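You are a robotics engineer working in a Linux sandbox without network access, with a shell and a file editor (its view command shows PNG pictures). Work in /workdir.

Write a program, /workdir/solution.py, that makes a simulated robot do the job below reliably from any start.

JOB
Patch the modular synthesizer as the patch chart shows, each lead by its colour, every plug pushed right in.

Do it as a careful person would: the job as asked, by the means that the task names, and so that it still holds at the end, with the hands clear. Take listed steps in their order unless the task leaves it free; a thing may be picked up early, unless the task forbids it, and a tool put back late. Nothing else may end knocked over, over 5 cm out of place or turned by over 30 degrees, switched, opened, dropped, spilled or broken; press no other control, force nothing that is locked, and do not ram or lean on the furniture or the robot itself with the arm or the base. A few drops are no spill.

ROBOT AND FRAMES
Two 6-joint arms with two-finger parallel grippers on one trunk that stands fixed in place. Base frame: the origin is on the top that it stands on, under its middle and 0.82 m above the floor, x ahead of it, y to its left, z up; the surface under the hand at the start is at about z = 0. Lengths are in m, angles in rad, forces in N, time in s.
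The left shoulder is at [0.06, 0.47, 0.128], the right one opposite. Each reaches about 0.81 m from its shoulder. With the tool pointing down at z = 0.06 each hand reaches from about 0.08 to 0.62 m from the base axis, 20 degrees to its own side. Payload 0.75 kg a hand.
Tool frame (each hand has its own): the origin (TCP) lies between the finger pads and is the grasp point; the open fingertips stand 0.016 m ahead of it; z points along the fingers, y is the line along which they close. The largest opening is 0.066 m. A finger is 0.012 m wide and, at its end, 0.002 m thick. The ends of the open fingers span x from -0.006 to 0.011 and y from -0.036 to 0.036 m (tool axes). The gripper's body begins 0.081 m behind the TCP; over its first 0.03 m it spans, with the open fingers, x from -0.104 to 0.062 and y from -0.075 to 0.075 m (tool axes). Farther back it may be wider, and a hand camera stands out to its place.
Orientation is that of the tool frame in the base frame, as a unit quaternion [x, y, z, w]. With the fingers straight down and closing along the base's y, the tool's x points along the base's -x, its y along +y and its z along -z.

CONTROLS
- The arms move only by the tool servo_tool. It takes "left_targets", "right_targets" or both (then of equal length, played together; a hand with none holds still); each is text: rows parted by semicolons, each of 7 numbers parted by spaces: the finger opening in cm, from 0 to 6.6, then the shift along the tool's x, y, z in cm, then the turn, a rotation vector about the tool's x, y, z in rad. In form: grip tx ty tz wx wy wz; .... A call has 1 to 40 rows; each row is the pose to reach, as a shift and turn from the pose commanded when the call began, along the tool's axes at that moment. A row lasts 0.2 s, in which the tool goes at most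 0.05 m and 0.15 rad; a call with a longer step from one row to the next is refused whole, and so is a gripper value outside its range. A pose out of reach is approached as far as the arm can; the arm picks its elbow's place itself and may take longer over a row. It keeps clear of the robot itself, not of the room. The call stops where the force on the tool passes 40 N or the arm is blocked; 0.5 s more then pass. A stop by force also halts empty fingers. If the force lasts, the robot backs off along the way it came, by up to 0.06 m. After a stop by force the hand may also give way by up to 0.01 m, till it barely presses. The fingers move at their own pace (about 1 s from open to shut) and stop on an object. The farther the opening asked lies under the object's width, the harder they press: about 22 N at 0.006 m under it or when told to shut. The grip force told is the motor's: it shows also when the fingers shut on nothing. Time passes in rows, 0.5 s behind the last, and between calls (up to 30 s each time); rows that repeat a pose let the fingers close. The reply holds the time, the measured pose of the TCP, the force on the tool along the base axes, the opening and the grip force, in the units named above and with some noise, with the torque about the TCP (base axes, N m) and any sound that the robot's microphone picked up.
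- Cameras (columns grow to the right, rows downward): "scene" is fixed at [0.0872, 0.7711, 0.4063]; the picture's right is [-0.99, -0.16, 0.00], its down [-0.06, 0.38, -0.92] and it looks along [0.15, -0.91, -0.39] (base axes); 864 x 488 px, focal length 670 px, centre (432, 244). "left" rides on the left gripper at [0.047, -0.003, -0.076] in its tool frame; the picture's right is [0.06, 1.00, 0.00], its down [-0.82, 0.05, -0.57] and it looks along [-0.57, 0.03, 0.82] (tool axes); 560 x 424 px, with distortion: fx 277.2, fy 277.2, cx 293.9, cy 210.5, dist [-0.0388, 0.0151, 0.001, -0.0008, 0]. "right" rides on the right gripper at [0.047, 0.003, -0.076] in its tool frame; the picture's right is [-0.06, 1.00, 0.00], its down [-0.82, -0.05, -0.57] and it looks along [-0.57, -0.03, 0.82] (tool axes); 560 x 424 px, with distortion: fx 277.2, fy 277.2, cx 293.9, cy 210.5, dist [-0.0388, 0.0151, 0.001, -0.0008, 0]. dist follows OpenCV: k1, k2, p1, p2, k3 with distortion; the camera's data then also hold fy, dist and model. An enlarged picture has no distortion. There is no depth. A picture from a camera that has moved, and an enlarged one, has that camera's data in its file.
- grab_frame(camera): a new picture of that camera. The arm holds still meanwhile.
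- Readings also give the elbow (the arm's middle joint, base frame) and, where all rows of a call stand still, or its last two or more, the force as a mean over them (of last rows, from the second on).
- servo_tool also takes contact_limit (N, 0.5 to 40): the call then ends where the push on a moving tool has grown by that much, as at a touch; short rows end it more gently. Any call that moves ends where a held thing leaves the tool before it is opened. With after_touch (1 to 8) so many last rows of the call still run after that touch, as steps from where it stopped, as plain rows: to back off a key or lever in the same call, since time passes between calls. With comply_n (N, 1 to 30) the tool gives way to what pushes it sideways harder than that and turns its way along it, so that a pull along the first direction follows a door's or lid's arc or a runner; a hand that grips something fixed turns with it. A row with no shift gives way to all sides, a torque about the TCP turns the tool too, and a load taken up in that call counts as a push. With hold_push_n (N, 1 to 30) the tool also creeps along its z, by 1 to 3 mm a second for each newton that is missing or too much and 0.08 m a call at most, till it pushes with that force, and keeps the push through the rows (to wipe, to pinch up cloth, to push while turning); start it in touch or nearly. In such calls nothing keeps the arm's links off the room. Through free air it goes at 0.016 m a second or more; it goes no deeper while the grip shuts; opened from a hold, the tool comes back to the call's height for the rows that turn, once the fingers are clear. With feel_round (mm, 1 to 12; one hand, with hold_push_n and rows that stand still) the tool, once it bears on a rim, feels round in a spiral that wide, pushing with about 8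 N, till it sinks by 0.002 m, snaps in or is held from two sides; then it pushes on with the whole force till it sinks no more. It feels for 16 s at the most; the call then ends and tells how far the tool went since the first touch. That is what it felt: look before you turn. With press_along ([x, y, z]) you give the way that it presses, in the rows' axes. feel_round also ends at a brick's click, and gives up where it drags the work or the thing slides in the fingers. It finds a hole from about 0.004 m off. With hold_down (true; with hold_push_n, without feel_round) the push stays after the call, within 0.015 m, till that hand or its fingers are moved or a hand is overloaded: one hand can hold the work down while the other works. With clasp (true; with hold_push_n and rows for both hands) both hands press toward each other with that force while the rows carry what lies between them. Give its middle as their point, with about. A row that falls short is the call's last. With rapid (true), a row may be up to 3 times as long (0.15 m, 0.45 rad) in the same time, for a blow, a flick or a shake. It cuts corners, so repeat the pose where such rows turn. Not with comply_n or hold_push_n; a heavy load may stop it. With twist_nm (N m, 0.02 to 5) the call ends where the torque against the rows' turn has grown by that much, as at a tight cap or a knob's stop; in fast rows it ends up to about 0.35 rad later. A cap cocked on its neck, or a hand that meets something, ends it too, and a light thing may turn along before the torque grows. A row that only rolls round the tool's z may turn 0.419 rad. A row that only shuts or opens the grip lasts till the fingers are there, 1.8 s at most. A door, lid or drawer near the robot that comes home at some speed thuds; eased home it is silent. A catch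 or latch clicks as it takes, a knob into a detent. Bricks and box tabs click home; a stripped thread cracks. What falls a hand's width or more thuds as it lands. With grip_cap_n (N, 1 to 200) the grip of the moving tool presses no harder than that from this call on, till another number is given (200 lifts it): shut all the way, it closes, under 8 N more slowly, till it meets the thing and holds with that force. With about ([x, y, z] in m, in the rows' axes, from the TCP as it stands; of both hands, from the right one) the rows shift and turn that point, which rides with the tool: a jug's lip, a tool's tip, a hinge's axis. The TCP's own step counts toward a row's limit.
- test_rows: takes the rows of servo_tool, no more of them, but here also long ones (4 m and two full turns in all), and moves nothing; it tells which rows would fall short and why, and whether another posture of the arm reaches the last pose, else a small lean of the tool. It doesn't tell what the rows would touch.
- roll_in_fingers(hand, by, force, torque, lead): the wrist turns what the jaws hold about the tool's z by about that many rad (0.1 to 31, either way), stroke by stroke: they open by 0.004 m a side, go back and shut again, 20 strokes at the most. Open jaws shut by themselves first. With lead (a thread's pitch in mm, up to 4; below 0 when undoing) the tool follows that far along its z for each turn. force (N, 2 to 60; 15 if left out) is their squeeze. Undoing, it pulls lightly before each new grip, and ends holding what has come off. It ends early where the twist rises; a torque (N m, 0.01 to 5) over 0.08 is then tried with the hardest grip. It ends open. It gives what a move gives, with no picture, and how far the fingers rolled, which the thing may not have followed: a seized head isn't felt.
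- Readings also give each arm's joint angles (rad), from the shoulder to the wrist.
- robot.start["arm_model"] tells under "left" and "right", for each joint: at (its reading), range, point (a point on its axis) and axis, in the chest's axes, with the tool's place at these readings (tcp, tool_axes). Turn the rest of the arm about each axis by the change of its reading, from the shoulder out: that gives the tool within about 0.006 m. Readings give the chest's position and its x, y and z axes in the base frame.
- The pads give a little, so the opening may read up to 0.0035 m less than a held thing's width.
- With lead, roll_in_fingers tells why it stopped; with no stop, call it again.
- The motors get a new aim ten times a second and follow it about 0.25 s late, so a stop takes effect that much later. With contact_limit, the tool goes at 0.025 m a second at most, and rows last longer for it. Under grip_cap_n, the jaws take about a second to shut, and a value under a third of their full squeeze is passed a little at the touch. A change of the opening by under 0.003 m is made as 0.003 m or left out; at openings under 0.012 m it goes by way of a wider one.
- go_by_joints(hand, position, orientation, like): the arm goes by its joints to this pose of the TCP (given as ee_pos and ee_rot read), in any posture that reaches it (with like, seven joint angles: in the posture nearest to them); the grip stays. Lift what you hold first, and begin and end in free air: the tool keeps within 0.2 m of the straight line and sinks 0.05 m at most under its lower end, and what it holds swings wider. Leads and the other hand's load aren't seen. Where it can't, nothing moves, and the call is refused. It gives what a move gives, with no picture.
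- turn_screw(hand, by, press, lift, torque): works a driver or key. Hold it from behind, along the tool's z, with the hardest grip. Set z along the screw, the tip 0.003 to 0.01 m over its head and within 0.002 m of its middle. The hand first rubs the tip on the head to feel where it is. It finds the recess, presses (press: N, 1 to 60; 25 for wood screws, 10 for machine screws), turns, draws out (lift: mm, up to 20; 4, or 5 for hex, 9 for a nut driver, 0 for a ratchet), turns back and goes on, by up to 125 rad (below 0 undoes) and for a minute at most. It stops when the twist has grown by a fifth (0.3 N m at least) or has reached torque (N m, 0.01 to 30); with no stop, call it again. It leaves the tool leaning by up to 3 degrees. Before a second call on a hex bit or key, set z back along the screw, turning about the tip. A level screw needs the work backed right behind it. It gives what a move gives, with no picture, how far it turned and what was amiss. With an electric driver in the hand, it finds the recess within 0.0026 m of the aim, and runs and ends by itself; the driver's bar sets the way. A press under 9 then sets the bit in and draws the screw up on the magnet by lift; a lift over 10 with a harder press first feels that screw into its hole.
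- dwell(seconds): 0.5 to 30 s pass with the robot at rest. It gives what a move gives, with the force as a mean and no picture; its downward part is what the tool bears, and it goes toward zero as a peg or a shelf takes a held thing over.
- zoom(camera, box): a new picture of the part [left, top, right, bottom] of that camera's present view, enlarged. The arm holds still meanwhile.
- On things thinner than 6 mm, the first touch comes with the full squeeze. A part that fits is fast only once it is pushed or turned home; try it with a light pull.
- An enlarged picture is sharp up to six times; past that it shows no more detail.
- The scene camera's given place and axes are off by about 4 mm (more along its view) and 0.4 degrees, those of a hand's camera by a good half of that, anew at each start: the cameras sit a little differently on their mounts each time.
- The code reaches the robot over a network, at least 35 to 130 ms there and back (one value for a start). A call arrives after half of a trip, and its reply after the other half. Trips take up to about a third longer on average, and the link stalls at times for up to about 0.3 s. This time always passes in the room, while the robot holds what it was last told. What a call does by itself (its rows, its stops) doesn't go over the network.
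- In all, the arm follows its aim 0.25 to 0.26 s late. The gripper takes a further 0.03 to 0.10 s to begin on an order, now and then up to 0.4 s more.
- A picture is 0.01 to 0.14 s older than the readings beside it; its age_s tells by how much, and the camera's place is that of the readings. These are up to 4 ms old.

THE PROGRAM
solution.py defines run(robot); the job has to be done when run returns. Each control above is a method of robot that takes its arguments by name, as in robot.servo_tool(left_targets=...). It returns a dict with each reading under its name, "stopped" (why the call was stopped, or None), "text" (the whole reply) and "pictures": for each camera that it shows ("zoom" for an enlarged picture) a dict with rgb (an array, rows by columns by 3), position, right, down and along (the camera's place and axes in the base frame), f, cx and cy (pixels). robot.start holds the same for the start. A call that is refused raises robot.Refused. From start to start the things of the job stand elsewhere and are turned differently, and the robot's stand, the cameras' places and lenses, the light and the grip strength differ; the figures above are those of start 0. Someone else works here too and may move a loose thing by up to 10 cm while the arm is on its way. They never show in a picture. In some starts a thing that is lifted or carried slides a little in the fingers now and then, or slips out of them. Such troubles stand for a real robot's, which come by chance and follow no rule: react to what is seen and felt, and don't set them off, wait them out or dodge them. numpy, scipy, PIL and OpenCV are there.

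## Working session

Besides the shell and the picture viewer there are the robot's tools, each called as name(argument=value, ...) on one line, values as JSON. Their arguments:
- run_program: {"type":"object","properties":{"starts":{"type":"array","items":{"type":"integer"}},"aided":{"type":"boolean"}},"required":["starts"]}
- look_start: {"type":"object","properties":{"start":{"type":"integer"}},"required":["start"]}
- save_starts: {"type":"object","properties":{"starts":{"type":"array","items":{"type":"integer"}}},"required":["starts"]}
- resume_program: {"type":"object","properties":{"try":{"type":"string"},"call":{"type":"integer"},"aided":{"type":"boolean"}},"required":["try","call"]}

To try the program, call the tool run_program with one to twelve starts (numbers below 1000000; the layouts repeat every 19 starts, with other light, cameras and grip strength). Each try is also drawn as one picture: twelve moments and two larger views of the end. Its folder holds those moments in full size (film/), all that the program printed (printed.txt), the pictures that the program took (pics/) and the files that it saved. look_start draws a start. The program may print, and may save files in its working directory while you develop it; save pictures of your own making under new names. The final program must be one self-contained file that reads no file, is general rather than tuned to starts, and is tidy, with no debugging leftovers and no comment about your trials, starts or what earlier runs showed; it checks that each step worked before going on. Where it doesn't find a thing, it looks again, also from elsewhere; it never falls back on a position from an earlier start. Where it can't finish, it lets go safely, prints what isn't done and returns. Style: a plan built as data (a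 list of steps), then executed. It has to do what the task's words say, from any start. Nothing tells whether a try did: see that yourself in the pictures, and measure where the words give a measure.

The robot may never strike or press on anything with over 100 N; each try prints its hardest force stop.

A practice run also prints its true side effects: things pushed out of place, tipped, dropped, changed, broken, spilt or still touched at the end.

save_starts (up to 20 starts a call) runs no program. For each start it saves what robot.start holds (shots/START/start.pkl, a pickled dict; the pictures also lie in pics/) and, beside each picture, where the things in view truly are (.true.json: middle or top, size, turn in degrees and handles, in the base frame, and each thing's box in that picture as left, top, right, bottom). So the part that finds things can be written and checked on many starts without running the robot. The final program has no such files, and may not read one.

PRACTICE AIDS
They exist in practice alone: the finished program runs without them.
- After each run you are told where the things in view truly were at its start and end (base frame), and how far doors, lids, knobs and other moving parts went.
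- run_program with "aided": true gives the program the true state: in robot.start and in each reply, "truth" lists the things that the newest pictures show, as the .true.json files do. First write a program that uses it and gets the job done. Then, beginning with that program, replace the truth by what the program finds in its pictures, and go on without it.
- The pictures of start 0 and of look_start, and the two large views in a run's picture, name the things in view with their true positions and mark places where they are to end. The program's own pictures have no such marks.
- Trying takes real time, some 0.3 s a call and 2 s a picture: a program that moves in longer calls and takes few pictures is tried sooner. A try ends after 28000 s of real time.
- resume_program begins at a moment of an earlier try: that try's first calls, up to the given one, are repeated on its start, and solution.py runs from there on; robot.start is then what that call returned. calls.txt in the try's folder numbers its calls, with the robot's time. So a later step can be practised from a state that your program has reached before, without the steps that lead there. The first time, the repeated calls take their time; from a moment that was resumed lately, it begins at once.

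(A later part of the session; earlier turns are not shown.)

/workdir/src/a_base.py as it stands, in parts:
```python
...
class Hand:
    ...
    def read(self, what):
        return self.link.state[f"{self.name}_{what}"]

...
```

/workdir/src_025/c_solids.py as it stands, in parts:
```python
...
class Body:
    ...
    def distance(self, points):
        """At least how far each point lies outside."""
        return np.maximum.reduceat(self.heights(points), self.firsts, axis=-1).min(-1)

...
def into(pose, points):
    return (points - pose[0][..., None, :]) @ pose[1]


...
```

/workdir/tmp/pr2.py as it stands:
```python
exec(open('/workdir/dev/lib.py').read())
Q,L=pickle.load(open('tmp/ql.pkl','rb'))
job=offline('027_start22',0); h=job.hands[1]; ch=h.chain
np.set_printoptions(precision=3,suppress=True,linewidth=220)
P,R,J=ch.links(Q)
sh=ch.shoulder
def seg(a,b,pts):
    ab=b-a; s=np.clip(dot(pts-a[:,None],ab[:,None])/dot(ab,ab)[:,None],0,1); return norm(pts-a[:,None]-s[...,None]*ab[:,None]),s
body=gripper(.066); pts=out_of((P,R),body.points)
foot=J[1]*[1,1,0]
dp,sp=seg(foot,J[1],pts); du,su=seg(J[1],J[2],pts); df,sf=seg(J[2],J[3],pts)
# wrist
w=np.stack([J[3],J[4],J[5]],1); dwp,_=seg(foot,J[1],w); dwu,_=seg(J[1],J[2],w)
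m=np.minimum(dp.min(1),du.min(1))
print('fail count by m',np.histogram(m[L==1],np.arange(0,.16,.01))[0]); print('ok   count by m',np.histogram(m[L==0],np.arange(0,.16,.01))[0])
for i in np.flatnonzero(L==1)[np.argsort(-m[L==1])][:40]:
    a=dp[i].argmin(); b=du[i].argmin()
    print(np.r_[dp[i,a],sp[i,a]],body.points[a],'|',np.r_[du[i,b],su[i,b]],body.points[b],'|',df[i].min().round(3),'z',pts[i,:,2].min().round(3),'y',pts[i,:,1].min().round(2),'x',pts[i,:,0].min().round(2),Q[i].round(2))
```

```bash
cd /workdir; cat >> tmp/pr2.py <<'EOF'
print('-----')
k=Q[:,0]>-0.4
up=np.stack([J[1]+s*(J[2]-J[1]) for s in np.linspace(0,1,8)],1)
d_up=body.distance(into((P,R),up)).min(-1)
ped=np.array([[sh[0],sh[1],z] for z in (0,.04,.08,.12)])
d_ped=body.distance(into((P,R),ped)).min(-1)
xlow=np.where(pts[...,2]<.13,pts[...,0],1).min(1)
for ru in (.04,.05,.06,.07,.08):
  for rp in (.07,.08,.09,.1):
    f=(d_up<ru)|(d_ped<rp)|(xlow<.08); print(ru,rp,'missed',(~f&k&(L==1)).sum(),'of',(k&(L==1)).sum(),'false',(f&k&(L==0)).sum(),'of',(k&(L==0)).sum())
f=(d_up<.06)|(d_ped<.09)|(xlow<.08)
for i in np.flatnonzero(~f&k&(L==1)): print(d_up[i].round(3),d_ped[i].round(3),xlow[i].round(3),pts[i,:,2].min().round(3),P[i],Q[i].round(2))
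EOF
python3 tmp/pr2.py | sed -n '/-----/,$p'
```

```text
-----
0.04 0.07 missed 23 of 63 false 51 of 1507
0.04 0.08 missed 8 of 63 false 73 of 1507
0.04 0.09 missed 2 of 63 false 109 of 1507
0.04 0.1 missed 1 of 63 false 150 of 1507
0.05 0.07 missed 23 of 63 false 53 of 1507
0.05 0.08 missed 8 of 63 false 73 of 1507
0.05 0.09 missed 2 of 63 false 109 of 1507
0.05 0.1 missed 1 of 63 false 150 of 1507
0.06 0.07 missed 22 of 63 false 57 of 1507
0.06 0.08 missed 8 of 63 false 76 of 1507
0.06 0.09 missed 2 of 63 false 111 of 1507
0.06 0.1 missed 1 of 63 false 152 of 1507
0.07 0.07 missed 18 of 63 false 82 of 1507
0.07 0.08 missed 7 of 63 false 96 of 1507
0.07 0.09 missed 2 of 63 false 124 of 1507
0.07 0.1 missed 1 of 63 false 160 of 1507
0.08 0.07 missed 9 of 63 false 114 of 1507
0.08 0.08 missed 4 of 63 false 119 of 1507
0.08 0.09 missed 2 of 63 false 144 of 1507
0.08 0.1 missed 1 of 63 false 173 of 1507
0.13 0.167 0.141 0.077 [ 0.142 -0.254  0.115] [ 1.16  0.29  1.87  0.06  1.93 -1.41]
0.114 0.098 0.167 -0.02 [ 0.201 -0.518  0.024] [ 0.06  0.34  2.3  -0.28  1.5  -1.25]
```

```bash
cd /workdir; ls runs/027_start25 | grep -v '^v' | head -80 | tr '\n' ' '; grep -n -E "SAY|place_panel|STATE" runs/027_start25/log.txt | cut -c1-170 | tail -40
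```

```text
calls.txt film film.png log.txt pics printed.txt s0097_pick_up.jpg s0124_hand_over.jpg s0155_set_plug.jpg s0189_pick_up.jpg s0210_hand_over.jpg s0236_hand_over.jpg s0271_set_plug.jpg s0293_pull_cord.jpg s0319_pick_up.jpg s0349_hand_over.jpg s0396_set_plug.jpg s0443_pick_up.jpg s0459_hand_over.jpg s0489_set_plug.jpg s0526_pick_up.jpg s0578_hand_over.jpg s0635_set_plug.jpg s0673_pick_up.jpg s0723_hand_over.jpg s0792_set_plug.jpg s0835_pick_up.jpg s0861_hand_over.jpg s0896_set_plug.jpg s0935_pick_up.jpg s0955_hand_over.jpg s1003_set_plug.jpg s1040_pick_up.jpg s1071_hand_over.jpg s1087_hand_over.jpg s1122_set_plug.jpg s1158_pick_up.jpg s1208_hand_over.jpg s1241_set_plug.jpg s1269_pull_cord.jpg s1373_pick_up.jpg s1397_hand_over.jpg s1419_hand_over.jpg s1454_set_plug.jpg s1495_pick_up.jpg s1523_hand_over.jpg s1552_set_plug.jpg solution.py state00.pkl state01.pkl state02.pkl state03.pkl state04.pkl state05.pkl state06.pkl state07.pkl state08.pkl state09.pkl state10.pkl state11.pkl state13.pkl 18:[80 130s] STATE 0 call 80
44:[168 264s]  place_panel (True,[339.2,-61.5,-13.7])
47:[168 264s] STATE 1 call 168
73:[283 441s]  place_panel (True,[339.2,-61.5,-13.7])
80:[304 484s]  place_panel (True,[339.2,-61.5,-13.7])
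82:[304 484s] STATE 2 call 304
99:[359 566s] SAY yellow lead,jack (2,0): the right hand was stopped: out of reach; trying again
111:[408 650s]  place_panel (True,[339.2,-61.5,-13.7])
119:[415 670s] STATE 3 call 415
143:[501 816s]  place_panel (True,[339.2,-61.5,-13.7])
149:[508 832s] STATE 4 call 508
164:[550 895s] SAY blue lead,jack (1,2): the right hand doesn't get to the plug; trying again
189:[646 1040s]  place_panel (True,[339.2,-61.5,-13.7])
196:[652 1053s] STATE 5 call 652
209:[699 1129s] SAY blue lead,jack (3,0): the right hand doesn't get to the plug; trying again
241:[805 1283s]  place_panel (True,[339.2,-61.5,-13.7])
248:[814 1305s] STATE 6 call 814
273:[908 1452s]  place_panel (True,[339.2,-61.5,-13.7])
279:[908 1452s] STATE 7 call 908
312:[1016 1610s]  place_panel (True,[339.2,-61.5,-13.7])
320:[1022 1623s] STATE 8 call 1022
350:[1135 1796s]  place_panel (True,[339.2,-61.5,-13.7])
357:[1135 1796s] STATE 9 call 1135
372:[1181 1865s] SAY orange lead,jack (3,2): the left hand doesn't get to the plug; trying again
388:[1253 1979s]  place_panel (True,[339.2,-61.5,-13.7])
401:[1278 2027s]  place_panel (True,[367.5,-43.8,208.6])
411:[1284 2041s] STATE 10 call 1284
420:[1292 2061s] SAY green lead,jack (5,1): the green plug is not where it was seen; trying again
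423:[1304 2077s]  place_panel (True,[367.5,-43.8,208.6])
440:[1328 2136s] SAY green lead,jack (5,1): the right hand was stopped: out of reach; trying again
443:[1341 2157s]  place_panel (True,[367.5,-43.8,208.6])
479:[1468 2364s]  place_panel (True,[367.5,-43.8,208.6])
493:[1475 2385s] STATE 11 call 1475
517:[1564 2522s]  place_panel (True,[367.5,-43.8,208.6])
544:[1604 2615s] STATE 13 call 1604
```

```bash
cd /workdir; sed -n 386,412p runs/027_start25/log.txt | cut -c1-260; cat dev/sv.py; awk 'NR>=1253 && NR<=1272' runs/027_start25/calls.txt | cut -c1-140
```

```text
[1240 1950s]  seat orange [208,209] -0.3
[1241 1950s] survey
[1253 1979s]  place_panel (True,[339.2,-61.5,-13.7])
[1253 1979s]  trace red [210,211,212] 2 0.12 zmax 107.6 mid [452.  6. 41.]
[1253 1979s]  trace yellow [210,211,212] 2 0.44 zmax 115.8 mid [433. 29. 107.]
[1253 1979s]  trace blue [210,211,212] 2 0.48 zmax 114.6 mid [397. -4. 112.]
[1253 1979s]  trace purple [210,211,212] 2 0.22 zmax 118.1 mid [ 426. -109. 101.]
[1253 1979s]  trace orange [210,211,212] 2 0.48 zmax 149.6 mid [ 349. -160. 126.]
[1257 1989s]  trace red [210,211,212,213] 2 0.04 zmax 104.8 mid [474. 23. 71.]
[1260 1994s]  trace red [210,211,212,213,214] 2 0.07 zmax 106.3 mid [472. 21. 70.]
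[1260 1994s] tidy
[1260 1994s] dress orange
[1265 2005s]  cord width right 0.0011 [ 350.3 -153.9 139.6] [-0. 0. -1.]
[1268 2014s]  pull_cord [391.1 -60.8 90.7]
[1269 2014s] survey
[1278 2027s]  place_panel (True,[367.5,-43.8,208.6])
[1278 2027s]  trace red [215,216,217] 2 0.02 zmax 114.8 mid [370. 62. 30.]
[1278 2027s]  trace yellow [215,216,217] 2 0.42 zmax 113.3 mid [437. 70. 112.]
[1278 2027s]  trace blue [215,216,217] 2 0.34 zmax 112.5 mid [412. 27. 112.]
[1278 2027s]  trace purple [215,216,217] 2 -0.08 zmax 117.3 mid [ 364. -122.  62.]
[1278 2027s]  trace orange [215,216,217] 2 0.41 zmax 139.8 mid [ 398. -100. 116.]
[1281 2035s]  trace red [215,216,217,218] 2 0.02 zmax 122.4 mid [377. 37. 117.]
[1281 2035s]  trace purple [215,216,217,218] 2 -0.11 zmax 118.5 mid [ 363. -119.  60.]
[1284 2041s]  trace red [215,216,217,218,219] 2 0.08 zmax 105.8 mid [482. 65. 80.]
[1284 2041s]  trace purple [215,216,217,218,219] 2 0.01 zmax 111.5 mid [449. -53. 67.]
[1284 2041s] STATE 10 call 1284
[1284 2041s] plug_in green (5,1)
exec(open('/workdir/dev/lib.py').read())
run=sys.argv[1]; cols=int(sys.argv[2]); w=int(sys.argv[3]); ims=[]
for a in sys.argv[4:]:
    if a[0]=='s':
        for f in sorted(glob.glob(f'/workdir/runs/{run}*/{a}*.jpg')):
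            im=cv2.imread(f); im=(255*(im/255.)**.75).astype(np.uint8); im=cv2.resize(im,(w,im.shape[0]*w//im.shape[1]),interpolation=cv2.INTER_AREA); cv2.putText(im,os.path.basename(f)[:-4],(3,14),0,.5,(255,255,255),1); ims.append(im)
        continue
    lo,_,hi=a.partition('-')
    for n in range(int(lo),int(hi or lo)+1):
        v=V(run,n); im=draw_plug(v,v.fit) if getattr(v,'fit',None) is not None else (255*(v.rgb[:,:,::-1]/255.)**.75).astype(np.uint8)
        im=draw_cords(v,im.copy()); im=cv2.resize(im,(w,im.shape[0]*w//im.shape[1]),interpolation=cv2.INTER_AREA); cv2.putText(im,f'{n} {v.handname}',(3,14),0,.5,(255,255,255),1); ims.append(im)
tile(ims,cols)
1253 1979.2 s grab_frame
1254 1987.4 s servo_tool
1255 1988.2 s servo_tool
1256 1989.1 s servo_tool
1257 1989.2 s grab_frame
1258 1993.2 s servo_tool
1259 1994.1 s servo_tool
1260 1994.2 s grab_frame
1261 2000.2 s servo_tool
1262 2001.1 s servo_tool
1263 2002.9 s servo_tool
1264 2003.9 s servo_tool
1265 2005.3 s servo_tool
1266 2009.2 s servo_tool
1267 2010.6 s servo_tool
1268 2014.3 s servo_tool
1269 2014.4 s zoom
1270 2017.3 s servo_tool
1271 2018.1 s servo_tool
1272 2018.3 s grab_frame
```

```bash
cd /workdir; python3 dev/sv.py 027_start25 2 760 s1241 s1269
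```

```text
(no output)
```

View /workdir/tmp/m.png

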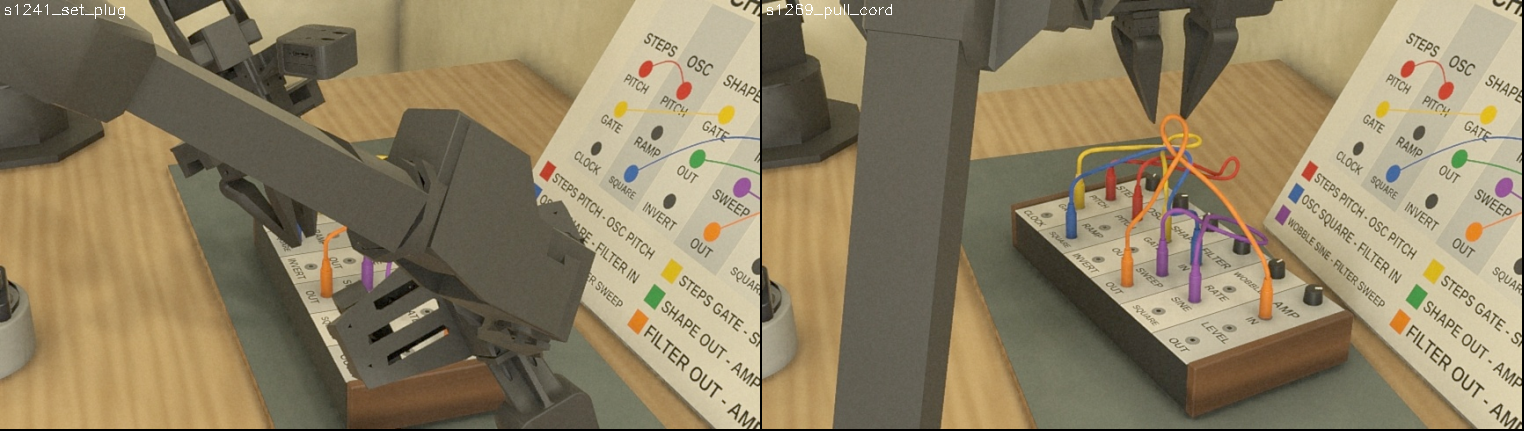

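```bash
cd /workdir; sed -n 99,111p runs/027_start25/log.txt | cut -c1-220; grep -n " seat " runs/027_start25/log.txt | cut -c1-80 | awk '{printf "%s | ", $0} NR%3==0{print ""}'; ls runs/027_start25/film; cat runs/027_start25/printed.txt | tail -5
```

```text
[359 566s] SAY yellow lead,jack (2,0): the right hand was stopped: out of reach; trying again
[359 566s] recover yellow (2,0)
[359 566s] set_plug left yellow (2,0)
[369 579s]  measure [66,67] ([350.8,-35.7,72.8],[ 0.01,-0.,-1. ],'d',[-1.7,0.7,0.3],[0.68,1. ])
[369 579s]  pin [66,67] True dtip [ 0.1 -0.1 -0. ] [0.7 1. ] [0.9 1. ] shift [[-0.4,-0.1],[-0.4,-0.1]]
[369 579s]  sight_pin ('left','[10.3 0.2 22.3][24. 0.]')
[384 609s]  sink [352.9 -38.  57. ] [353.3 -37.9 50.4]
[384 609s]  enter (True,(10.1),[-3.9,5.6,2.8],'x',[-0.88,0.24,-0.41])
[387 613s]  push ((-0.2),[1.0,-5.2,15.4]
[390 614s]  seat yellow [68,69] 1.0
[395 619s]  seat yellow [70,71] 1.0
[396 619s] survey
[408 650s]  place_panel (True,[339.2,-61.5,-13.7])
41:[149 229s]  seat red [33,34] -0.2 | 42:[154 234s]  seat red [35,36] 0.1 | 70:[265 409s]  seat red [49,50] -0.3 | 
71:[270 414s]  seat red [51,52] -0.3 | 108:[390 614s]  seat yellow [68,69] 1.0 | 109:[395 619s]  seat yellow [70,71] 1.0 | 
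140:[483 786s]  seat yellow [86,87] -0.4 | 141:[488 790s]  seat yellow [88,89] -0.2 | 186:[629 1009s]  seat blue [109,110] -0.3 | 
187:[634 1014s]  seat blue [111,112] -0.0 | 238:[786 1246s]  seat blue [137,138] -0.6 | 239:[791 1250s]  seat blue [139,140] -0.2 | 
270:[890 1423s]  seat purple [153,154] -0.5 | 271:[895 1427s]  seat purple [155,156] -0.3 | 309:[997 1574s]  seat purple [172,173] -0.2 | 
310:[1002 1578s]  seat purple [174,175] -0.1 | 347:[1116 1762s]  seat orange [190,191] -0.4 | 348:[1121 1766s]  seat orange [192,193] -0.1 | 
385:[1235 1946s]  seat orange [206,207] -0.4 | 386:[1240 1950s]  seat orange [208,209] -0.3 | 476:[1448 2327s]  seat green [247,248] -0.6 | 
477:[1453 2331s]  seat green [249,250] -0.1 | 514:[1546 2490s]  seat green [263,264] -0.4 | 515:[1551 2495s]  seat green [265,266] -0.1 | 
530:[1577 2552s]  seat red [272,273] 0.8 | 531:[1577 2552s]  seat red [272,273] -0.2 | 532:[1577 2552s]  seat yellow [272,273] -0.3 | 
533:[1577 2552s]  seat blue [272,273] -0.2 | 534:[1585 2570s]  seat yellow [274,275] 0.8 | 535:[1585 2570s]  seat blue [274,275] 0.0 | 
536:[1585 2570s]  seat green [274,275] 0.9 | 537:[1585 2570s]  seat purple [274,275] -0.3 | 538:[1585 2570s]  seat orange [274,275] -0.1 | 
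539:[1591 2582s]  seat green [276,277] -0.3 | 540:[1591 2582s]  seat purple [276,277] 0.7 | 541:[1591 2582s]  seat orange [276,277] 1.3 | 
542:[1595 2592s]  seat orange [276,277,278] 1.3 | 543:[1598 2598s]  seat orange [276,277,278,279] 1.2 | 00_0s.png
01_59s.png
02_151s.png
03_239s.png
04_374s.png
05_587s.png
06_904s.png
07_1116s.png
08_1374s.png
09_1698s.png
10_2320s.png
11_2615s.png
blue lead, jack (3, 0): the right hand doesn't get to the plug; trying again
orange lead, jack (3, 2): the left hand doesn't get to the plug; trying again
green lead, jack (5, 1): the green plug is not where it was seen; trying again
green lead, jack (5, 1): the right hand was stopped: out of reach; trying again
undone []
```

```bash
cd /workdir; cat src/d_plug.py src/d_plug2.py
```

```text
# ---------------------------------------------------------------- seeing plugs

# A plug's pose is a pair: the middle of its shoulder, where the pin leaves the barrel, and the
# way its pin points.
PIN, BARREL, RELIEF, PIN_RADIUS, BARREL_RADIUS = 0.0137, 0.024, 0.0095, 0.00175, 0.005
FLANK = np.r_[np.c_[np.linspace(0.001, 0.022, 15), np.full(15, BARREL_RADIUS)],
              np.c_[np.linspace(0.0255, 0.0325, 6), np.linspace(0.0037, 0.0029, 6)]]
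RIMS = [(0.0, BARREL_RADIUS, (0.1, 0.3, 0.45, 0.55, 0.65, 0.75, 0.85), 1),
        (BARREL, 0.0047, (0.9,), -1), (BARREL + RELIEF, 0.0028, (0.8,), -1)]


def middle_of(plug):
    return plug[0] - plug[1] * BARREL / 2


def to_world(pose, plug):
    return pose[0] + apply(pose[1], plug[0]), apply(pose[1], plug[1])


def to_tool(pose, plug):
    return (plug[0] - pose[0]) @ pose[1], plug[1] @ pose[1]


def chroma(rgb, white):
    """Colours as complex numbers: the angle is the hue and the length the saturation."""
    balanced = rgb / white * white.mean()
    arrow = balanced @ np.exp(2j * np.pi * np.arange(3) / 3)
    top = balanced.max(-1)
    return arrow / (np.abs(arrow) + 1e-6) * (top - balanced.min(-1)) / (top + 4)


def is_warm(colour):
    """Whether a colour is among the reds and yellows, whose hues lie close together."""
    return -0.3 < np.angle(colour) < 1.2


def likeness(view, colour):
    """How much each pixel has of a colour: about 1 on a lead of that colour."""
    if not hasattr(view, "chroma"):
        smooth = cv2.GaussianBlur(view.rgb.astype(np.float32), (0, 0), 0.8)
        view.chroma, view.light = chroma(smooth, view.white), (smooth / view.white).max(2).astype(np.float32)
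    ratio = view.chroma / colour
    tolerance = 0.2 if is_warm(colour) else 0.4 + 1.5 * beyond(0.35, view.light)
    return (np.minimum(np.abs(ratio), 1.1) * np.exp(-(np.angle(ratio) / tolerance) ** 4)).astype(np.float32)


def outline(plug, eye, flanks=FLANK, rims=RIMS):
    """Points on the outline of a plug as seen from `eye`, and the outward ways."""
    shoulder, axis = plug
    sight = unit(shoulder - eye)
    side, ahead, slant = unit(np.cross(axis, sight)), unit(axis - (axis @ sight) * sight), axis @ sight
    bulge = np.cross(side, axis) * np.sign(np.cross(side, axis) @ ahead + 1e-9)
    points = [shoulder - flanks[:, :1] * axis + sign * flanks[:, 1:] * side for sign in (1, -1)]
    ways = [np.tile(sign * side, (len(flanks), 1)) for sign in (1, -1)]
    for back, radius, sines, sign in rims:
        sin = np.r_[sines, np.negative(sines)][:, None]
        cos = sign * np.sqrt(1 - sin ** 2)
        points.append(shoulder - back * axis + radius * (sin * side + cos * bulge))
        ways.append(sin * abs(slant) * side + cos * ahead)
    points, ways = np.vstack(points), np.vstack(ways)
    rays = unit(points - eye)
    return points, unit(ways - np.sum(ways * rays, 1, keepdims=True) * rays)


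def pin_outline(plug, eye):
    """The same for the pin, as far as the barrel doesn't hide it."""
    slant = min(plug[1] @ unit(plug[0] - eye), 0.87)
    first = 0.001 + BARREL_RADIUS * max(slant, 0.0) / np.sqrt(1 - slant ** 2)
    flanks = np.c_[-np.linspace(first, PIN - 0.002, 9), np.full(9, PIN_RADIUS)]
    return outline(plug, eye, flanks, [(-PIN, 0.0008, (0.1, 0.3, 0.5), 1)])


def in_sight(view, points):
    """Which points lie in the picture and behind no part of either hand."""
    back = unit(view.place - points)
    seen = view.shows(view.project(points), 2)
    for pose, opening in view.hands:
        seen &= ~gripper(opening).blocks(into(pose, points + 0.001 * back), into(pose, view.place - 0.025 * back))
    return seen


def edges(view, image, points, ways, reach, either=False):
    """How far outward of each point the image falls off (or changes `either` way), and how clearly."""
    if len(points) == 0:
        return np.zeros(0), np.zeros(0)
    steps = np.linspace(-reach, reach, 41)
    profile = ndimage.gaussian_filter1d(view.sample(image, points[:, None] + steps[:, None] * ways[:, None]), 1.5, axis=1)
    slope = np.gradient(profile, axis=1)
    fall = np.abs(slope) if either else np.maximum(-slope, 0)
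    peak = np.argmax((np.sqrt(fall) if either else fall) * np.exp(-(steps / reach) ** 2), axis=1)
    near = np.abs(steps - steps[peak, None]) <= max(reach / 4, 0.0003)
    return (fall * near) @ steps / (np.sum(fall * near, 1) + 1e-9), np.abs(np.sum(slope * near, 1))


def fit_plug(views, colour, guess, doubt=(0.004, 0.004, 0.15), reach=0.003, pin=False):
    """Fit a plug's outline to the views, from a guess whose place, height and way are off by about `doubt`.

    Returns the pose as the first view places it and, for each view, the shares of the outline in
    sight that were found: of the coloured part, of its rims and, if asked for, of the pin.  The
    other cameras may be a little out of place.
    """
    count, size = len(views), 6 + 4 * len(views)
    parts = [(i, outline, likeness(view, colour)) for i, view in enumerate(views)]
    if pin:
        parts += [(i, pin_outline, 4 * np.log(cv2.GaussianBlur(view.grey(), (0, 0), 1.0) + 10)) for i, view in enumerate(views)]
    plug, slack = guess, np.zeros((count, 4))
    spread = np.r_[np.repeat(doubt, (2, 1, 3)), [1e-5, 1e-5, 1e-5, 0.0002], np.tile([0.0004, 0.0004, 0.0004, 0.0002], count - 1)]
    for reach in (reach, reach, 0.6 * reach, 0.0012, 0.0008, 0.0008):
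        centre, rows, found = middle_of(plug), [], []
        for k, (i, shape, image) in enumerate(parts):
            points, ways = shape(plug, views[i].place)
            seen = in_sight(views[i], points)
            if shape is pin_outline:
                seen &= views[i].sample(np.abs(views[i].chroma), (points + 0.001 * ways)[None])[0] < 0.4
            points, ways = points[seen], ways[seen]
            rows.append(np.zeros((len(points), size)))
            rows[-1][:, :6] = np.c_[ways, np.cross(points - centre, ways)]
            rows[-1][:, 6 + 4 * i:10 + 4 * i] = np.c_[ways, np.full(len(ways), shape is outline)]
            miss, clarity = edges(views[i], image, points + slack[i, :3], ways, reach, shape is pin_outline)
            found.append([miss + ways @ slack[i, :3], clarity, np.full(len(ways), k), np.flatnonzero(seen) >= 2 * len(FLANK)])
        rows, (misses, clarity, part, on_rim) = np.vstack(rows), np.hstack(found)
        back = np.r_[middle_of(guess) - centre, np.cross(plug[1], guess[1]), np.zeros(size - 6)]
        weight = clear = (clarity > 0.2) * 1.0
        for scale in (reach / 2, reach / 4, reach / 6):
            info = rows.T @ (rows * weight[:, None]) / scale ** 2 + np.diag(spread ** -2.0)
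            x = np.linalg.solve(info, rows.T @ (misses * weight) / scale ** 2 + back / spread ** 2)
            weight = clear / (1 + ((rows @ x - misses) / scale) ** 2) ** 2
        axis, slack = turn(x[3:6]) @ plug[1], x[6:].reshape(-1, 4)
        plug = centre + x[:3] + axis * BARREL / 2, axis
    good = clear * (np.abs(rows @ x - misses) < 0.0003)

    def shares(first, among, least):
        return np.array([good[among & (part == k)].sum() / max(np.sum(among & (part == k)), least)
                         for k in range(first, first + count)])

    return plug, (shares(0, True, 20), shares(0, on_rim > 0, 10), shares(count, True, 20))


# Places on and beside a plug, as (behind the shoulder, aside), and what their colour counts for it.
PATTERN = np.array([(0.001 * back, 0.001 * side, weight) for backs, sides, weight in (
    ((2, 7, 12, 17, 22), (-3.3, 3.3), 0.07), ((12, 27, 31, 36), (0,), 0.075),
    ((2, 7, 12, 17, 22), (-7.5, 7.5), -0.06), ((29, 34), (-5.8, 5.8), -0.06), ((-5, -9), (-2.5, 0, 2.5), -0.07))
    for back in backs for side in sides])


def plug_scores(views, images, middles, axes):
    """How well the two best views show plugs at these poses: up to 1."""
    scores = []
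    for view, image in zip(views, images):
        sides = unit(np.cross(axes, middles - view.place))
        points = (middles[:, None] + (BARREL / 2 - PATTERN[:, :1]) * axes[:, None] + PATTERN[:, 1:2] * sides[:, None])
        scores.append(view.sample(image, points) @ PATTERN[:, 2])
    second, first = np.sort(scores, 0)[-2:]
    return 0.7 * second + 0.3 * first


def search_plugs(views, colour, near, within, least=0.7):
    """The poses at which two or more views show a plug of this colour near a point, best first."""
    rng, images, found = np.random.default_rng(0), [likeness(view, colour) for view in views], []
    ways = unit(rng.normal(size=(150, 3)) * [1, 1, 0.7])
    for view, image in zip(views, images):
        radius = BARREL_RADIUS * view.focal[0] / norm(near - view.place)
        thick = cv2.GaussianBlur(image, (0, 0), 0.9 * radius)
        peaks = np.argwhere((thick == ndimage.maximum_filter(thick, int(3 * radius) + 1)) & (thick > 0.36))
        for v, u in sorted(peaks, key=lambda peak: -thick[tuple(peak)])[:6]:
            line = view.place + np.arange(0.06, 0.6, 0.003)[:, None] * view.rays([[u, v]])
            line = line[(line[:, 2] > 0.002) & (norm(line - near) < within)]
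            if len(line):
                line = line[np.sort([w.sample(i, line[None])[0] for w, i in zip(views, images)], 0)[-2] > 0.3][:200]
            if len(line) == 0:
                continue
            middles, axes = np.repeat(line, len(ways), 0), np.tile(ways, (len(line), 1))
            for size in (1.0, 0.6, 0.35, 0.2, 0.0):
                scores = plug_scores(views, images, middles, axes)
                best = np.repeat(np.argsort(-scores)[:20], 40)
                middles = middles[best] + size * rng.normal(0, 0.003, (len(best), 3))
                axes = unit(axes[best] + size * rng.normal(0, 0.25, (len(best), 3)))
            found.append((scores.max(), (middles[0] + axes[0] * BARREL / 2, axes[0])))
    plugs = []
    for score, plug in sorted(found, key=lambda item: -item[0]):
        if score > least and all(norm(middle_of(plug) - middle_of(other)) > 0.011 for other in plugs):
            plugs.append(plug)
    return plugs


def measure_plug(views, colour, guess):
    """The exact pose of a plug that is about at `guess`; None if the views don't show one there."""
    def refined(start):
        plug, shares = fit_plug(views, colour, fit_plug(views, colour, start, reach=0.004)[0])
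        return plug, np.sort(shares[0])[-2:]

    plug, found = refined(guess)
    if found[0] < 0.55:
        for other, shares in map(refined, search_plugs(views, colour, middle_of(guess), 0.03, 0.55)[:2]):
            if shares[0] > 0.5 and shares.sum() > max(found.sum() + 0.2, 1.25):
                plug, found = other, shares
    return plug if found[0] > 0.25 and found[1] > 0.5 else None


def measure_pin(views, colour, guess):
    """The exact pose of a held plug whose pin stands out against the panel, and whether it is sure.

    The first view is the holder's own, which leaves the plug's distance and slant in doubt.
    """
    sight, tip = unit(guess[0] - views[0].place), guess[0] + PIN * guess[1]
    side, fits = unit(np.cross(guess[1], sight)), []
    for depth, tilt in itertools.product((0.0, -0.002, 0.002), (0.0, -0.1, 0.1)):
        axis = spin(side, tilt) @ guess[1]
        fits.append(fit_plug(views, colour, (tip + depth * sight - PIN * axis, axis), (0.003, 0.003, 0.1), 0.0015, pin=True))
    plug, (barrel, _, pin) = max(fits, key=lambda fit: np.sum(fit[1][0] + fit[1][2]))
    return plug, np.sum((pin > 0.65) & (barrel > 0.4)) >= 2


def measure_seat(views, colour, place):
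    """How far a plug stands out of the jack at `place`; None if the views don't show that."""
    fits = [fit_plug(views, colour, (place + z * UP, -UP), (0.0007, 0.003, 0.03), 0.0015) for z in np.arange(0, 0.014, 0.0025)]
    plug, (whole, rims, _) = max(fits, key=lambda fit: np.sum(fit[1][0] + fit[1][1]))
    sure = np.any((whole > 0.6) & (rims > 0.6)) or np.sum((whole > 0.4) & (rims > 0.4)) >= 2
    return plug[0][2] - place[2] if sure and norm((plug[0] - place)[:2]) < 0.0025 else None


# ---------------------------------------------------------------- seeing cords

# A cord is a row of points, STEP apart, from the top of one plug to that of the other.
CORD, STEP = 0.3, 0.006


def top_of(plug, further=0.0):
    return plug[0] - plug[1] * (BARREL + RELIEF + further)


def arch(plug, other):
    """A guess at the cord between two plugs."""
    s = np.linspace(0, 1, round(CORD / STEP) + 1)[:, None]
    for reach in np.arange(0.02, 0.25, 0.01):
        cord = ((1 - s) ** 3 * top_of(plug) + 3 * (1 - s) ** 2 * s * top_of(plug, reach)
                + 3 * (1 - s) * s ** 2 * top_of(other, reach) + s ** 3 * top_of(other))
        if norm(np.diff(cord, axis=0)).sum() > CORD - 0.01:
            break
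    return cord


def tint(rgb):
    return rgb @ np.exp(2j * np.pi * np.arange(3) / 3) / (rgb.max(-1) + 0.04)


def strands(view, colour):
    """The log odds, for each pixel, that a cord of this colour lies there over the pixels around it."""
    if not hasattr(view, "ground"):
        view.tint = tint(cv2.GaussianBlur(view.rgb.astype(np.float32), (0, 0), 0.7) / view.white)
        view.ground = tint(cv2.medianBlur(view.rgb, 25) / view.white)
        pixels = np.mgrid[2:view.size[0]:4, 2:view.size[1]:4].T
        free = in_sight(view, view.place + 0.3 * view.rays(pixels)).reshape(pixels.shape[:2])
        view.free = cv2.resize(free.astype(np.float32), view.rgb.shape[1::-1]) > 0.9
    share = (view.tint - view.ground) / (0.8 * colour - view.ground + 1e-6)
    tolerance = 0.33 if is_warm(colour) else 0.6
    share = np.clip(share.real, 0, 1) * np.exp(-(np.angle(share) / tolerance) ** 4) * (np.abs(colour - view.ground) > 0.2)
    covered = 0.12 * (np.abs(view.tint - view.ground) > 0.3)
    return (view.free * np.log((0.1 + cv2.GaussianBlur(np.maximum(share, covered), (0, 0), 1.0)) / 0.4)).astype(np.float32)


def trace_cord(views, colour, plug, other=None, length=CORD):
    """Follow a cord from a plug, up to the other one if that is known.

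    Returns the cord, and how well the views bear it out: above 0 if at all.
    """
    rng, images, count = np.random.default_rng(0), [strands(view, colour) for view in views], round(length / STEP)
    paths, ways, scores = top_of(plug)[None, None], -plug[1][None], np.zeros(1)
    for i in range(count):
        parents = np.repeat(np.arange(len(paths)), 16000 // len(paths))
        turned = unit(ways[parents] + rng.normal(0, 0.3, (len(parents), 3)) * rng.uniform(0.4, 1.5, (len(parents), 1)))
        points = paths[parents, -1] + STEP * turned
        gains = sum(view.sample(image, points[None])[0] for view, image in zip(views, images)) / len(views)
        totals = scores[parents] + gains - 1.5 * (1 - dot(turned, ways[parents])) - 300 * beyond(0.0, points[:, 2])
        if other is not None:
            left = STEP * (count - 1 - i)
            totals -= 100 * beyond(norm(points - top_of(other, min(left, 0.01))), beyond(left, 0.01) + 0.004)
        order = np.argsort(-totals)
        cells = np.floor(np.c_[points / 0.005, turned / 0.6][order]) @ 200.0 ** np.arange(6)
        keep = order[np.sort(np.unique(cells, return_index=True)[1])[:1000]]
        paths, ways = np.concatenate([paths[parents[keep]], points[keep, None]], 1), turned[keep]
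        scores = totals[keep] - 0.8 * np.any(norm(paths[:, :-4] - paths[:, -1:]) < 0.0045, axis=1)
    return paths[np.argmax(scores)], scores.max() / count
```

```bash
cd /workdir; python3 - <<'EOF'
import glob,re,numpy as np
rows=[]
for f in sorted(glob.glob('runs/02[5-7]*/log.txt')):
    L=open(f).read().split('\n')
    for i,l in enumerate(L):
        if '  push (' in l and i+2<len(L) and ' seat ' in L[i+1]:
            h=re.search(r'push \(\((.*?)\),\[(.*?)\]',l); s=[x.split()[-1] for x in L[i+1:i+3] if ' seat ' in x]
            rows.append((f[5:16],float(h.group(1)),h.group(2).split(',')[-1],s))
import collections
for r in sorted(rows,key=lambda r:-max([float(x) if x!='None' else 9 for x in r[3]]))[:22]: print(r)
a=np.array([[float(x) for x in r[3]] for r in rows if len(r[3])==2 and 'None' not in r[3]])
print(len(rows),len(a)); 
for k in (0,1): print(np.histogram(a[:,k],np.arange(-1.2,1.5,.2)+.001)[0])
print(np.round(np.arange(-1.2,1.5,.2),1))
print(np.percentile([r[1] for r in rows],[5,25,50,75,95]))
EOF
```

```text
('025_start26', -0.0, '19.0', ['None', '-0.3'])
('027_start31', 3.9, '20.4', ['4.5', '5.5'])
('027_start31', 4.1, '21.7', ['4.4'])
('027_start31', 4.0, '19.1', ['4.3'])
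('027_start31', 3.6, '12.9', ['3.8'])
('027_start31', 1.9, '12.7', ['1.8'])
('027_start31', 1.2, '18.1', ['1.1', '1.3'])
('027_start31', 0.9, '14.7', ['1.2', '1.2'])
('027_start25', -0.2, '15.4', ['1.0', '1.0'])
('027_start30', -1.2, '14.4', ['-0.2', '0.3'])
('027_start31', -0.1, '6.0', ['-0.0', '0.3'])
('026_start26', -0.4, '12.2', ['-0.4', '0.2'])
('027_start22', 0.1, '16.3', ['-0.4', '0.2'])
('027_start31', -0.5, '15.7', ['-0.4', '0.2'])
('025_start26', -0.1, '26.1', ['0.1', '-0.3'])
('027_start25', -0.2, '15.8', ['-0.2', '0.1'])
('027_start30', -0.4, '6.5', ['-0.6', '0.1'])
('027_start30', -1.2, '9.2', ['-0.2', '0.1'])
('027_start25', 0.0, '20.9', ['-0.3', '-0.0'])
('025_start24', -0.2, '8.4', ['-0.5', '-0.1'])
('025_start24', -1.0, '14.4', ['-0.2', '-0.1'])
('025_start24', -0.9, '18.6', ['-0.4', '-0.1'])
86 81
[ 0  1 13 41 19  2  1  0  0  0  1  2  0]
[ 0  0  1 15 42 11  6  2  0  0  1  1  1]
[-1.2 -1.  -0.8 -0.6 -0.4 -0.2 -0.   0.2  0.4  0.6  0.8  1.   1.2  1.4]
[-1.4   -0.775 -0.4   -0.1    1.725]
```

```bash
cd /workdir; grep -n -E "push|seat|enter|SAY|sight_pin|press_again|examine" runs/027_start31/log.txt | cut -c1-130 | awk '/\(1,2\)|\(4,1\)|seat blue|seat purple|push|enter|sight_pin/' | sed -n '20,100p' | head -75
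```

```text
170:[584 913s]  push ((1.2),[5.0,7.8,18.1]
171:[587 914s]  seat blue [98,99] 1.1
172:[592 918s]  seat blue [100,101] 1.3
173:[592 918s] SAY blue lead,jack (1,2): the blue plug is not seen to be home in jack (1,2); trying again
182:[610 955s] press_again blue (1,2)
183:[610 955s] examine blue (1,2)
184:[616 964s]  seat blue [106,107] 1.3
188:[643 1007s]  push ((-0.1),[0.3,4.4,6.0]
189:[646 1008s]  seat blue [110,111] -0.0
190:[651 1012s]  seat blue [112,113] 0.3
314:[970 1556s]  sight_pin ('right','[ 9.5 -0.5 23. ][26. -1.]')
316:[979 1571s]  push ((5.0),[4.7,3.0,7.3]
317:[979 1571s]  enter (True,(5.0),[4.7,3.0,7.3],'x',[ 0.63,-0.64,-0.43])
318:[983 1576s]  push ((-0.7),[7.5,6.4,15.8]
319:[986 1577s]  seat blue [157,158] -0.4
320:[991 1581s]  seat blue [159,160] -0.3
351:[1073 1721s]  sight_pin ('right','[ 9.2 -0.4 23.8][27. 0.]')
353:[1083 1737s]  push ((4.9),[0.7,0.9,9.9]
354:[1083 1737s]  enter (True,(4.9),[0.7,0.9,9.9],'x',[-0.57,-0.68,-0.46])
355:[1087 1742s]  push ((-0.3),[3.4,7.8,15.2]
356:[1090 1743s]  seat purple [174,175] -0.4
357:[1095 1746s]  seat purple [176,177] -0.3
383:[1167 1859s]  sight_pin ('right','[10.6 -0.5 28.6][25. 0.]')
385:[1179 1878s]  push ((10.3),[2.0,3.3,7.0]
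386:[1179 1878s]  enter (True,(10.3),[2.0,3.3,7.0],'x',[-0.31,-0.85,-0.43])
387:[1186 1887s]  push ((4.1),[2.8,-1.0,21.7]
388:[1189 1888s]  seat purple [188,189] 4.4
389:[1194 1894s]  push ((4.0),[6.2,8.4,19.1]
390:[1197 1895s]  seat purple [190,191] 4.3
391:[1202 1902s]  push ((3.9),[7.0,9.2,20.4]
392:[1205 1903s]  seat purple [192,193] 4.5
393:[1210 1907s]  seat purple [194,195] 5.5
394:[1210 1907s] SAY purple lead,jack (4,1): the purple plug is not seen to be home in jack (4,1); trying again
402:[1223 1928s] press_again purple (4,1)
403:[1223 1928s] examine purple (4,1)
404:[1230 1945s]  seat purple [199,200] 5.4
408:[1256 1979s]  push ((3.6),[2.4,4.1,12.9]
409:[1259 1980s]  seat purple [203,204] 3.8
410:[1264 1987s]  push ((1.9),[3.3,6.8,12.7]
411:[1267 1988s]  seat purple [205,206] 1.8
412:[1272 1994s]  push ((0.9),[3.4,10.3,14.7]
413:[1275 1995s]  seat purple [207,208] 1.2
414:[1280 1999s]  seat purple [209,210] 1.2
442:[1364 2136s]  sight_pin ('right','[ 9.5 -0.6 24.3][26. -0.]')
444:[1372 2149s]  push ((7.2),[1.4,2.1,3.9]
445:[1372 2149s]  enter (True,(7.2),[1.4,2.1,3.9],'x',[-0.88,-0.15,-0.44])
446:[1378 2156s]  push ((-0.5),[3.6,3.4,15.7]
483:[1497 2365s]  sight_pin ('right','[12.8 -0.5 22.2][27. 0.]')
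485:[1503 2374s]  push ((5.7),[0.5,-0.9,8.5]
486:[1503 2374s]  enter (True,(5.7),[0.5,-0.9,8.5],'x',[-0.51,-0.73,-0.45])
487:[1506 2378s]  push ((-0.3),[2.2,4.8,10.7]
534:[1634 2584s]  sight_pin ('right','[10.4 -0.4 25.9][25. 0.]')
536:[1641 2595s]  enter (True,(10.5),[-1.6,-2.1,2.6],'x',[-0.89,-0.16,-0.43])
537:[1644 2598s]  push ((-0.8),[-1.4,-2.3,14.7]
569:[1745 2777s]  sight_pin ('right','[11. -0.5 23.3][26. -0.]')
571:[1753 2790s]  push ((9.5),[0.8,3.7,5.6]
572:[1753 2790s]  enter (True,(9.5),[0.8,3.7,5.6],'x',[-0.78,-0.45,-0.44])
573:[1757 2794s]  push ((-0.7),[2.6,4.4,16.0]
590:[1787 2848s]  seat blue [286,287] 0.3
592:[1794 2861s]  seat blue [288,289] 0.5
594:[1794 2861s]  seat purple [288,289] 0.7
597:[1801 2874s]  seat purple [290,291] 1.4
599:[1805 2883s]  seat purple [290,291,292] 1.4
600:[1808 2888s]  seat purple [290,291,292,293] 1.4
601:[1808 2888s] examine purple (4,1)
602:[1815 2904s]  seat purple [294,295] 1.5
605:[1815 2904s] press_again purple (4,1)
606:[1815 2904s] examine purple (4,1)
607:[1823 2919s]  seat purple [296,297] 1.7
610:[1842 2949s]  push ((-0.8),[2.8,4.4,11.3]
611:[1845 2950s]  seat purple [300,301] -0.4
612:[1850 2954s]  seat purple [302,303] -0.1
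628:[1880 3023s]  seat blue [309,310] 0.6
630:[1886 3033s]  seat blue [311,312] -0.2
632:[1886 3033s]  seat purple [311,312] -0.2
```

```bash
cd /workdir; sed -n '160,170p;378,388p' runs/027_start31/log.txt | cut -c1-200; python3 dev/sv.py 027_start31 3 520 186-189 192-193
```

```text
[548 864s]  misses right [[-1.2,0.2,-7.5],[0.3,1.5,-3.1],[-1.9,0.7,-2.1],[-0.1,0.6,4.8]] lead [[-32.2,19.2],[13.6,8.4]]
[552 868s]  misses right [[-0.1,0.6,4.8],[-0.9,0.8,5.3],[-0.9,0.9,3.7],[-1.4,-0.2,1.3]] lead [[-27.7,21.0],[16.9,8.7]]
[553 869s]  close_on ('right','[ 8.8 0. 23.3][25. 0.]','w',0.0088,'at',[251.5,210.7,163.6],'z',[-0.21,0.83,-0.52],'err',[-1.5,-0.3,1. ])
[557 873s] set_plug right blue (1,2)
[567 889s]  measure [96,97] ([214.1,12.9,73.8],[-0.,-0.04,-1. ],'d',[0.9,1.2,1.3],[0.88,0.76])
[567 889s]  pin [96,97] True dtip [ 0.1 0.6 -0.2] [0.9 0.6] [1. 1.] shift [[-0.,-0.1],[-0.,-0.1]]
[567 889s]  sight_pin ('right','[ 6.7 -0.5 23. ][26. -0.]')
[575 902s]  sink [214.3 16.1 58.2] [213.6 15.4 53.7]
[577 905s]  push ((10.4),[1.5,2.5,5.2]
[577 905s]  enter (True,(10.4),[1.5,2.5,5.2],'x',[-0.23,-0.87,-0.44])
[584 913s]  push ((1.2),[5.0,7.8,18.1]
[1149 1837s]  misses right [[0.0,-0.4,-1.2],[-0.7,0.9,-1.3],[1.4,0.9,-1.1],[0.4,1.2,0.6],[-1.5,-0.9,-3.1]] lead [[-2.5,18.9],[-15.5,9.6]]
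[1153 1842s]  close_on ('right','[11.  0. 27.8][25. 0.]','w',0.0087,'at',[221.3,51.9,205.5],'z',[-0.05,0.36,-0.93],'err',[-0.1,0.7,1.4])
[1157 1845s] set_plug right purple (4,1)
[1167 1859s]  measure [186,187] ([ 253.4,-127.3, 71.9],[-0.02,-0.03,-1. ],'d',[ 0.7,0.5,-0.8],[0.88,0.88])
[1167 1859s]  pin [186,187] True dtip [0.2 0.4 0.1] [0.9 0.8] [1. 0.8] shift [[-0.1,0.1],[-0.1,0.1]]
[1167 1859s]  sight_pin ('right','[10.6 -0.5 28.6][25. 0.]')
[1177 1876s]  sink [ 253.5 -126.1  58.1] [ 252.5 -126.7  53.5]
[1179 1878s]  push ((10.3),[2.0,3.3,7.0]
[1179 1878s]  enter (True,(10.3),[2.0,3.3,7.0],'x',[-0.31,-0.85,-0.43])
[1186 1887s]  push ((4.1),[2.8,-1.0,21.7]
[1189 1888s]  seat purple [188,189] 4.4
```

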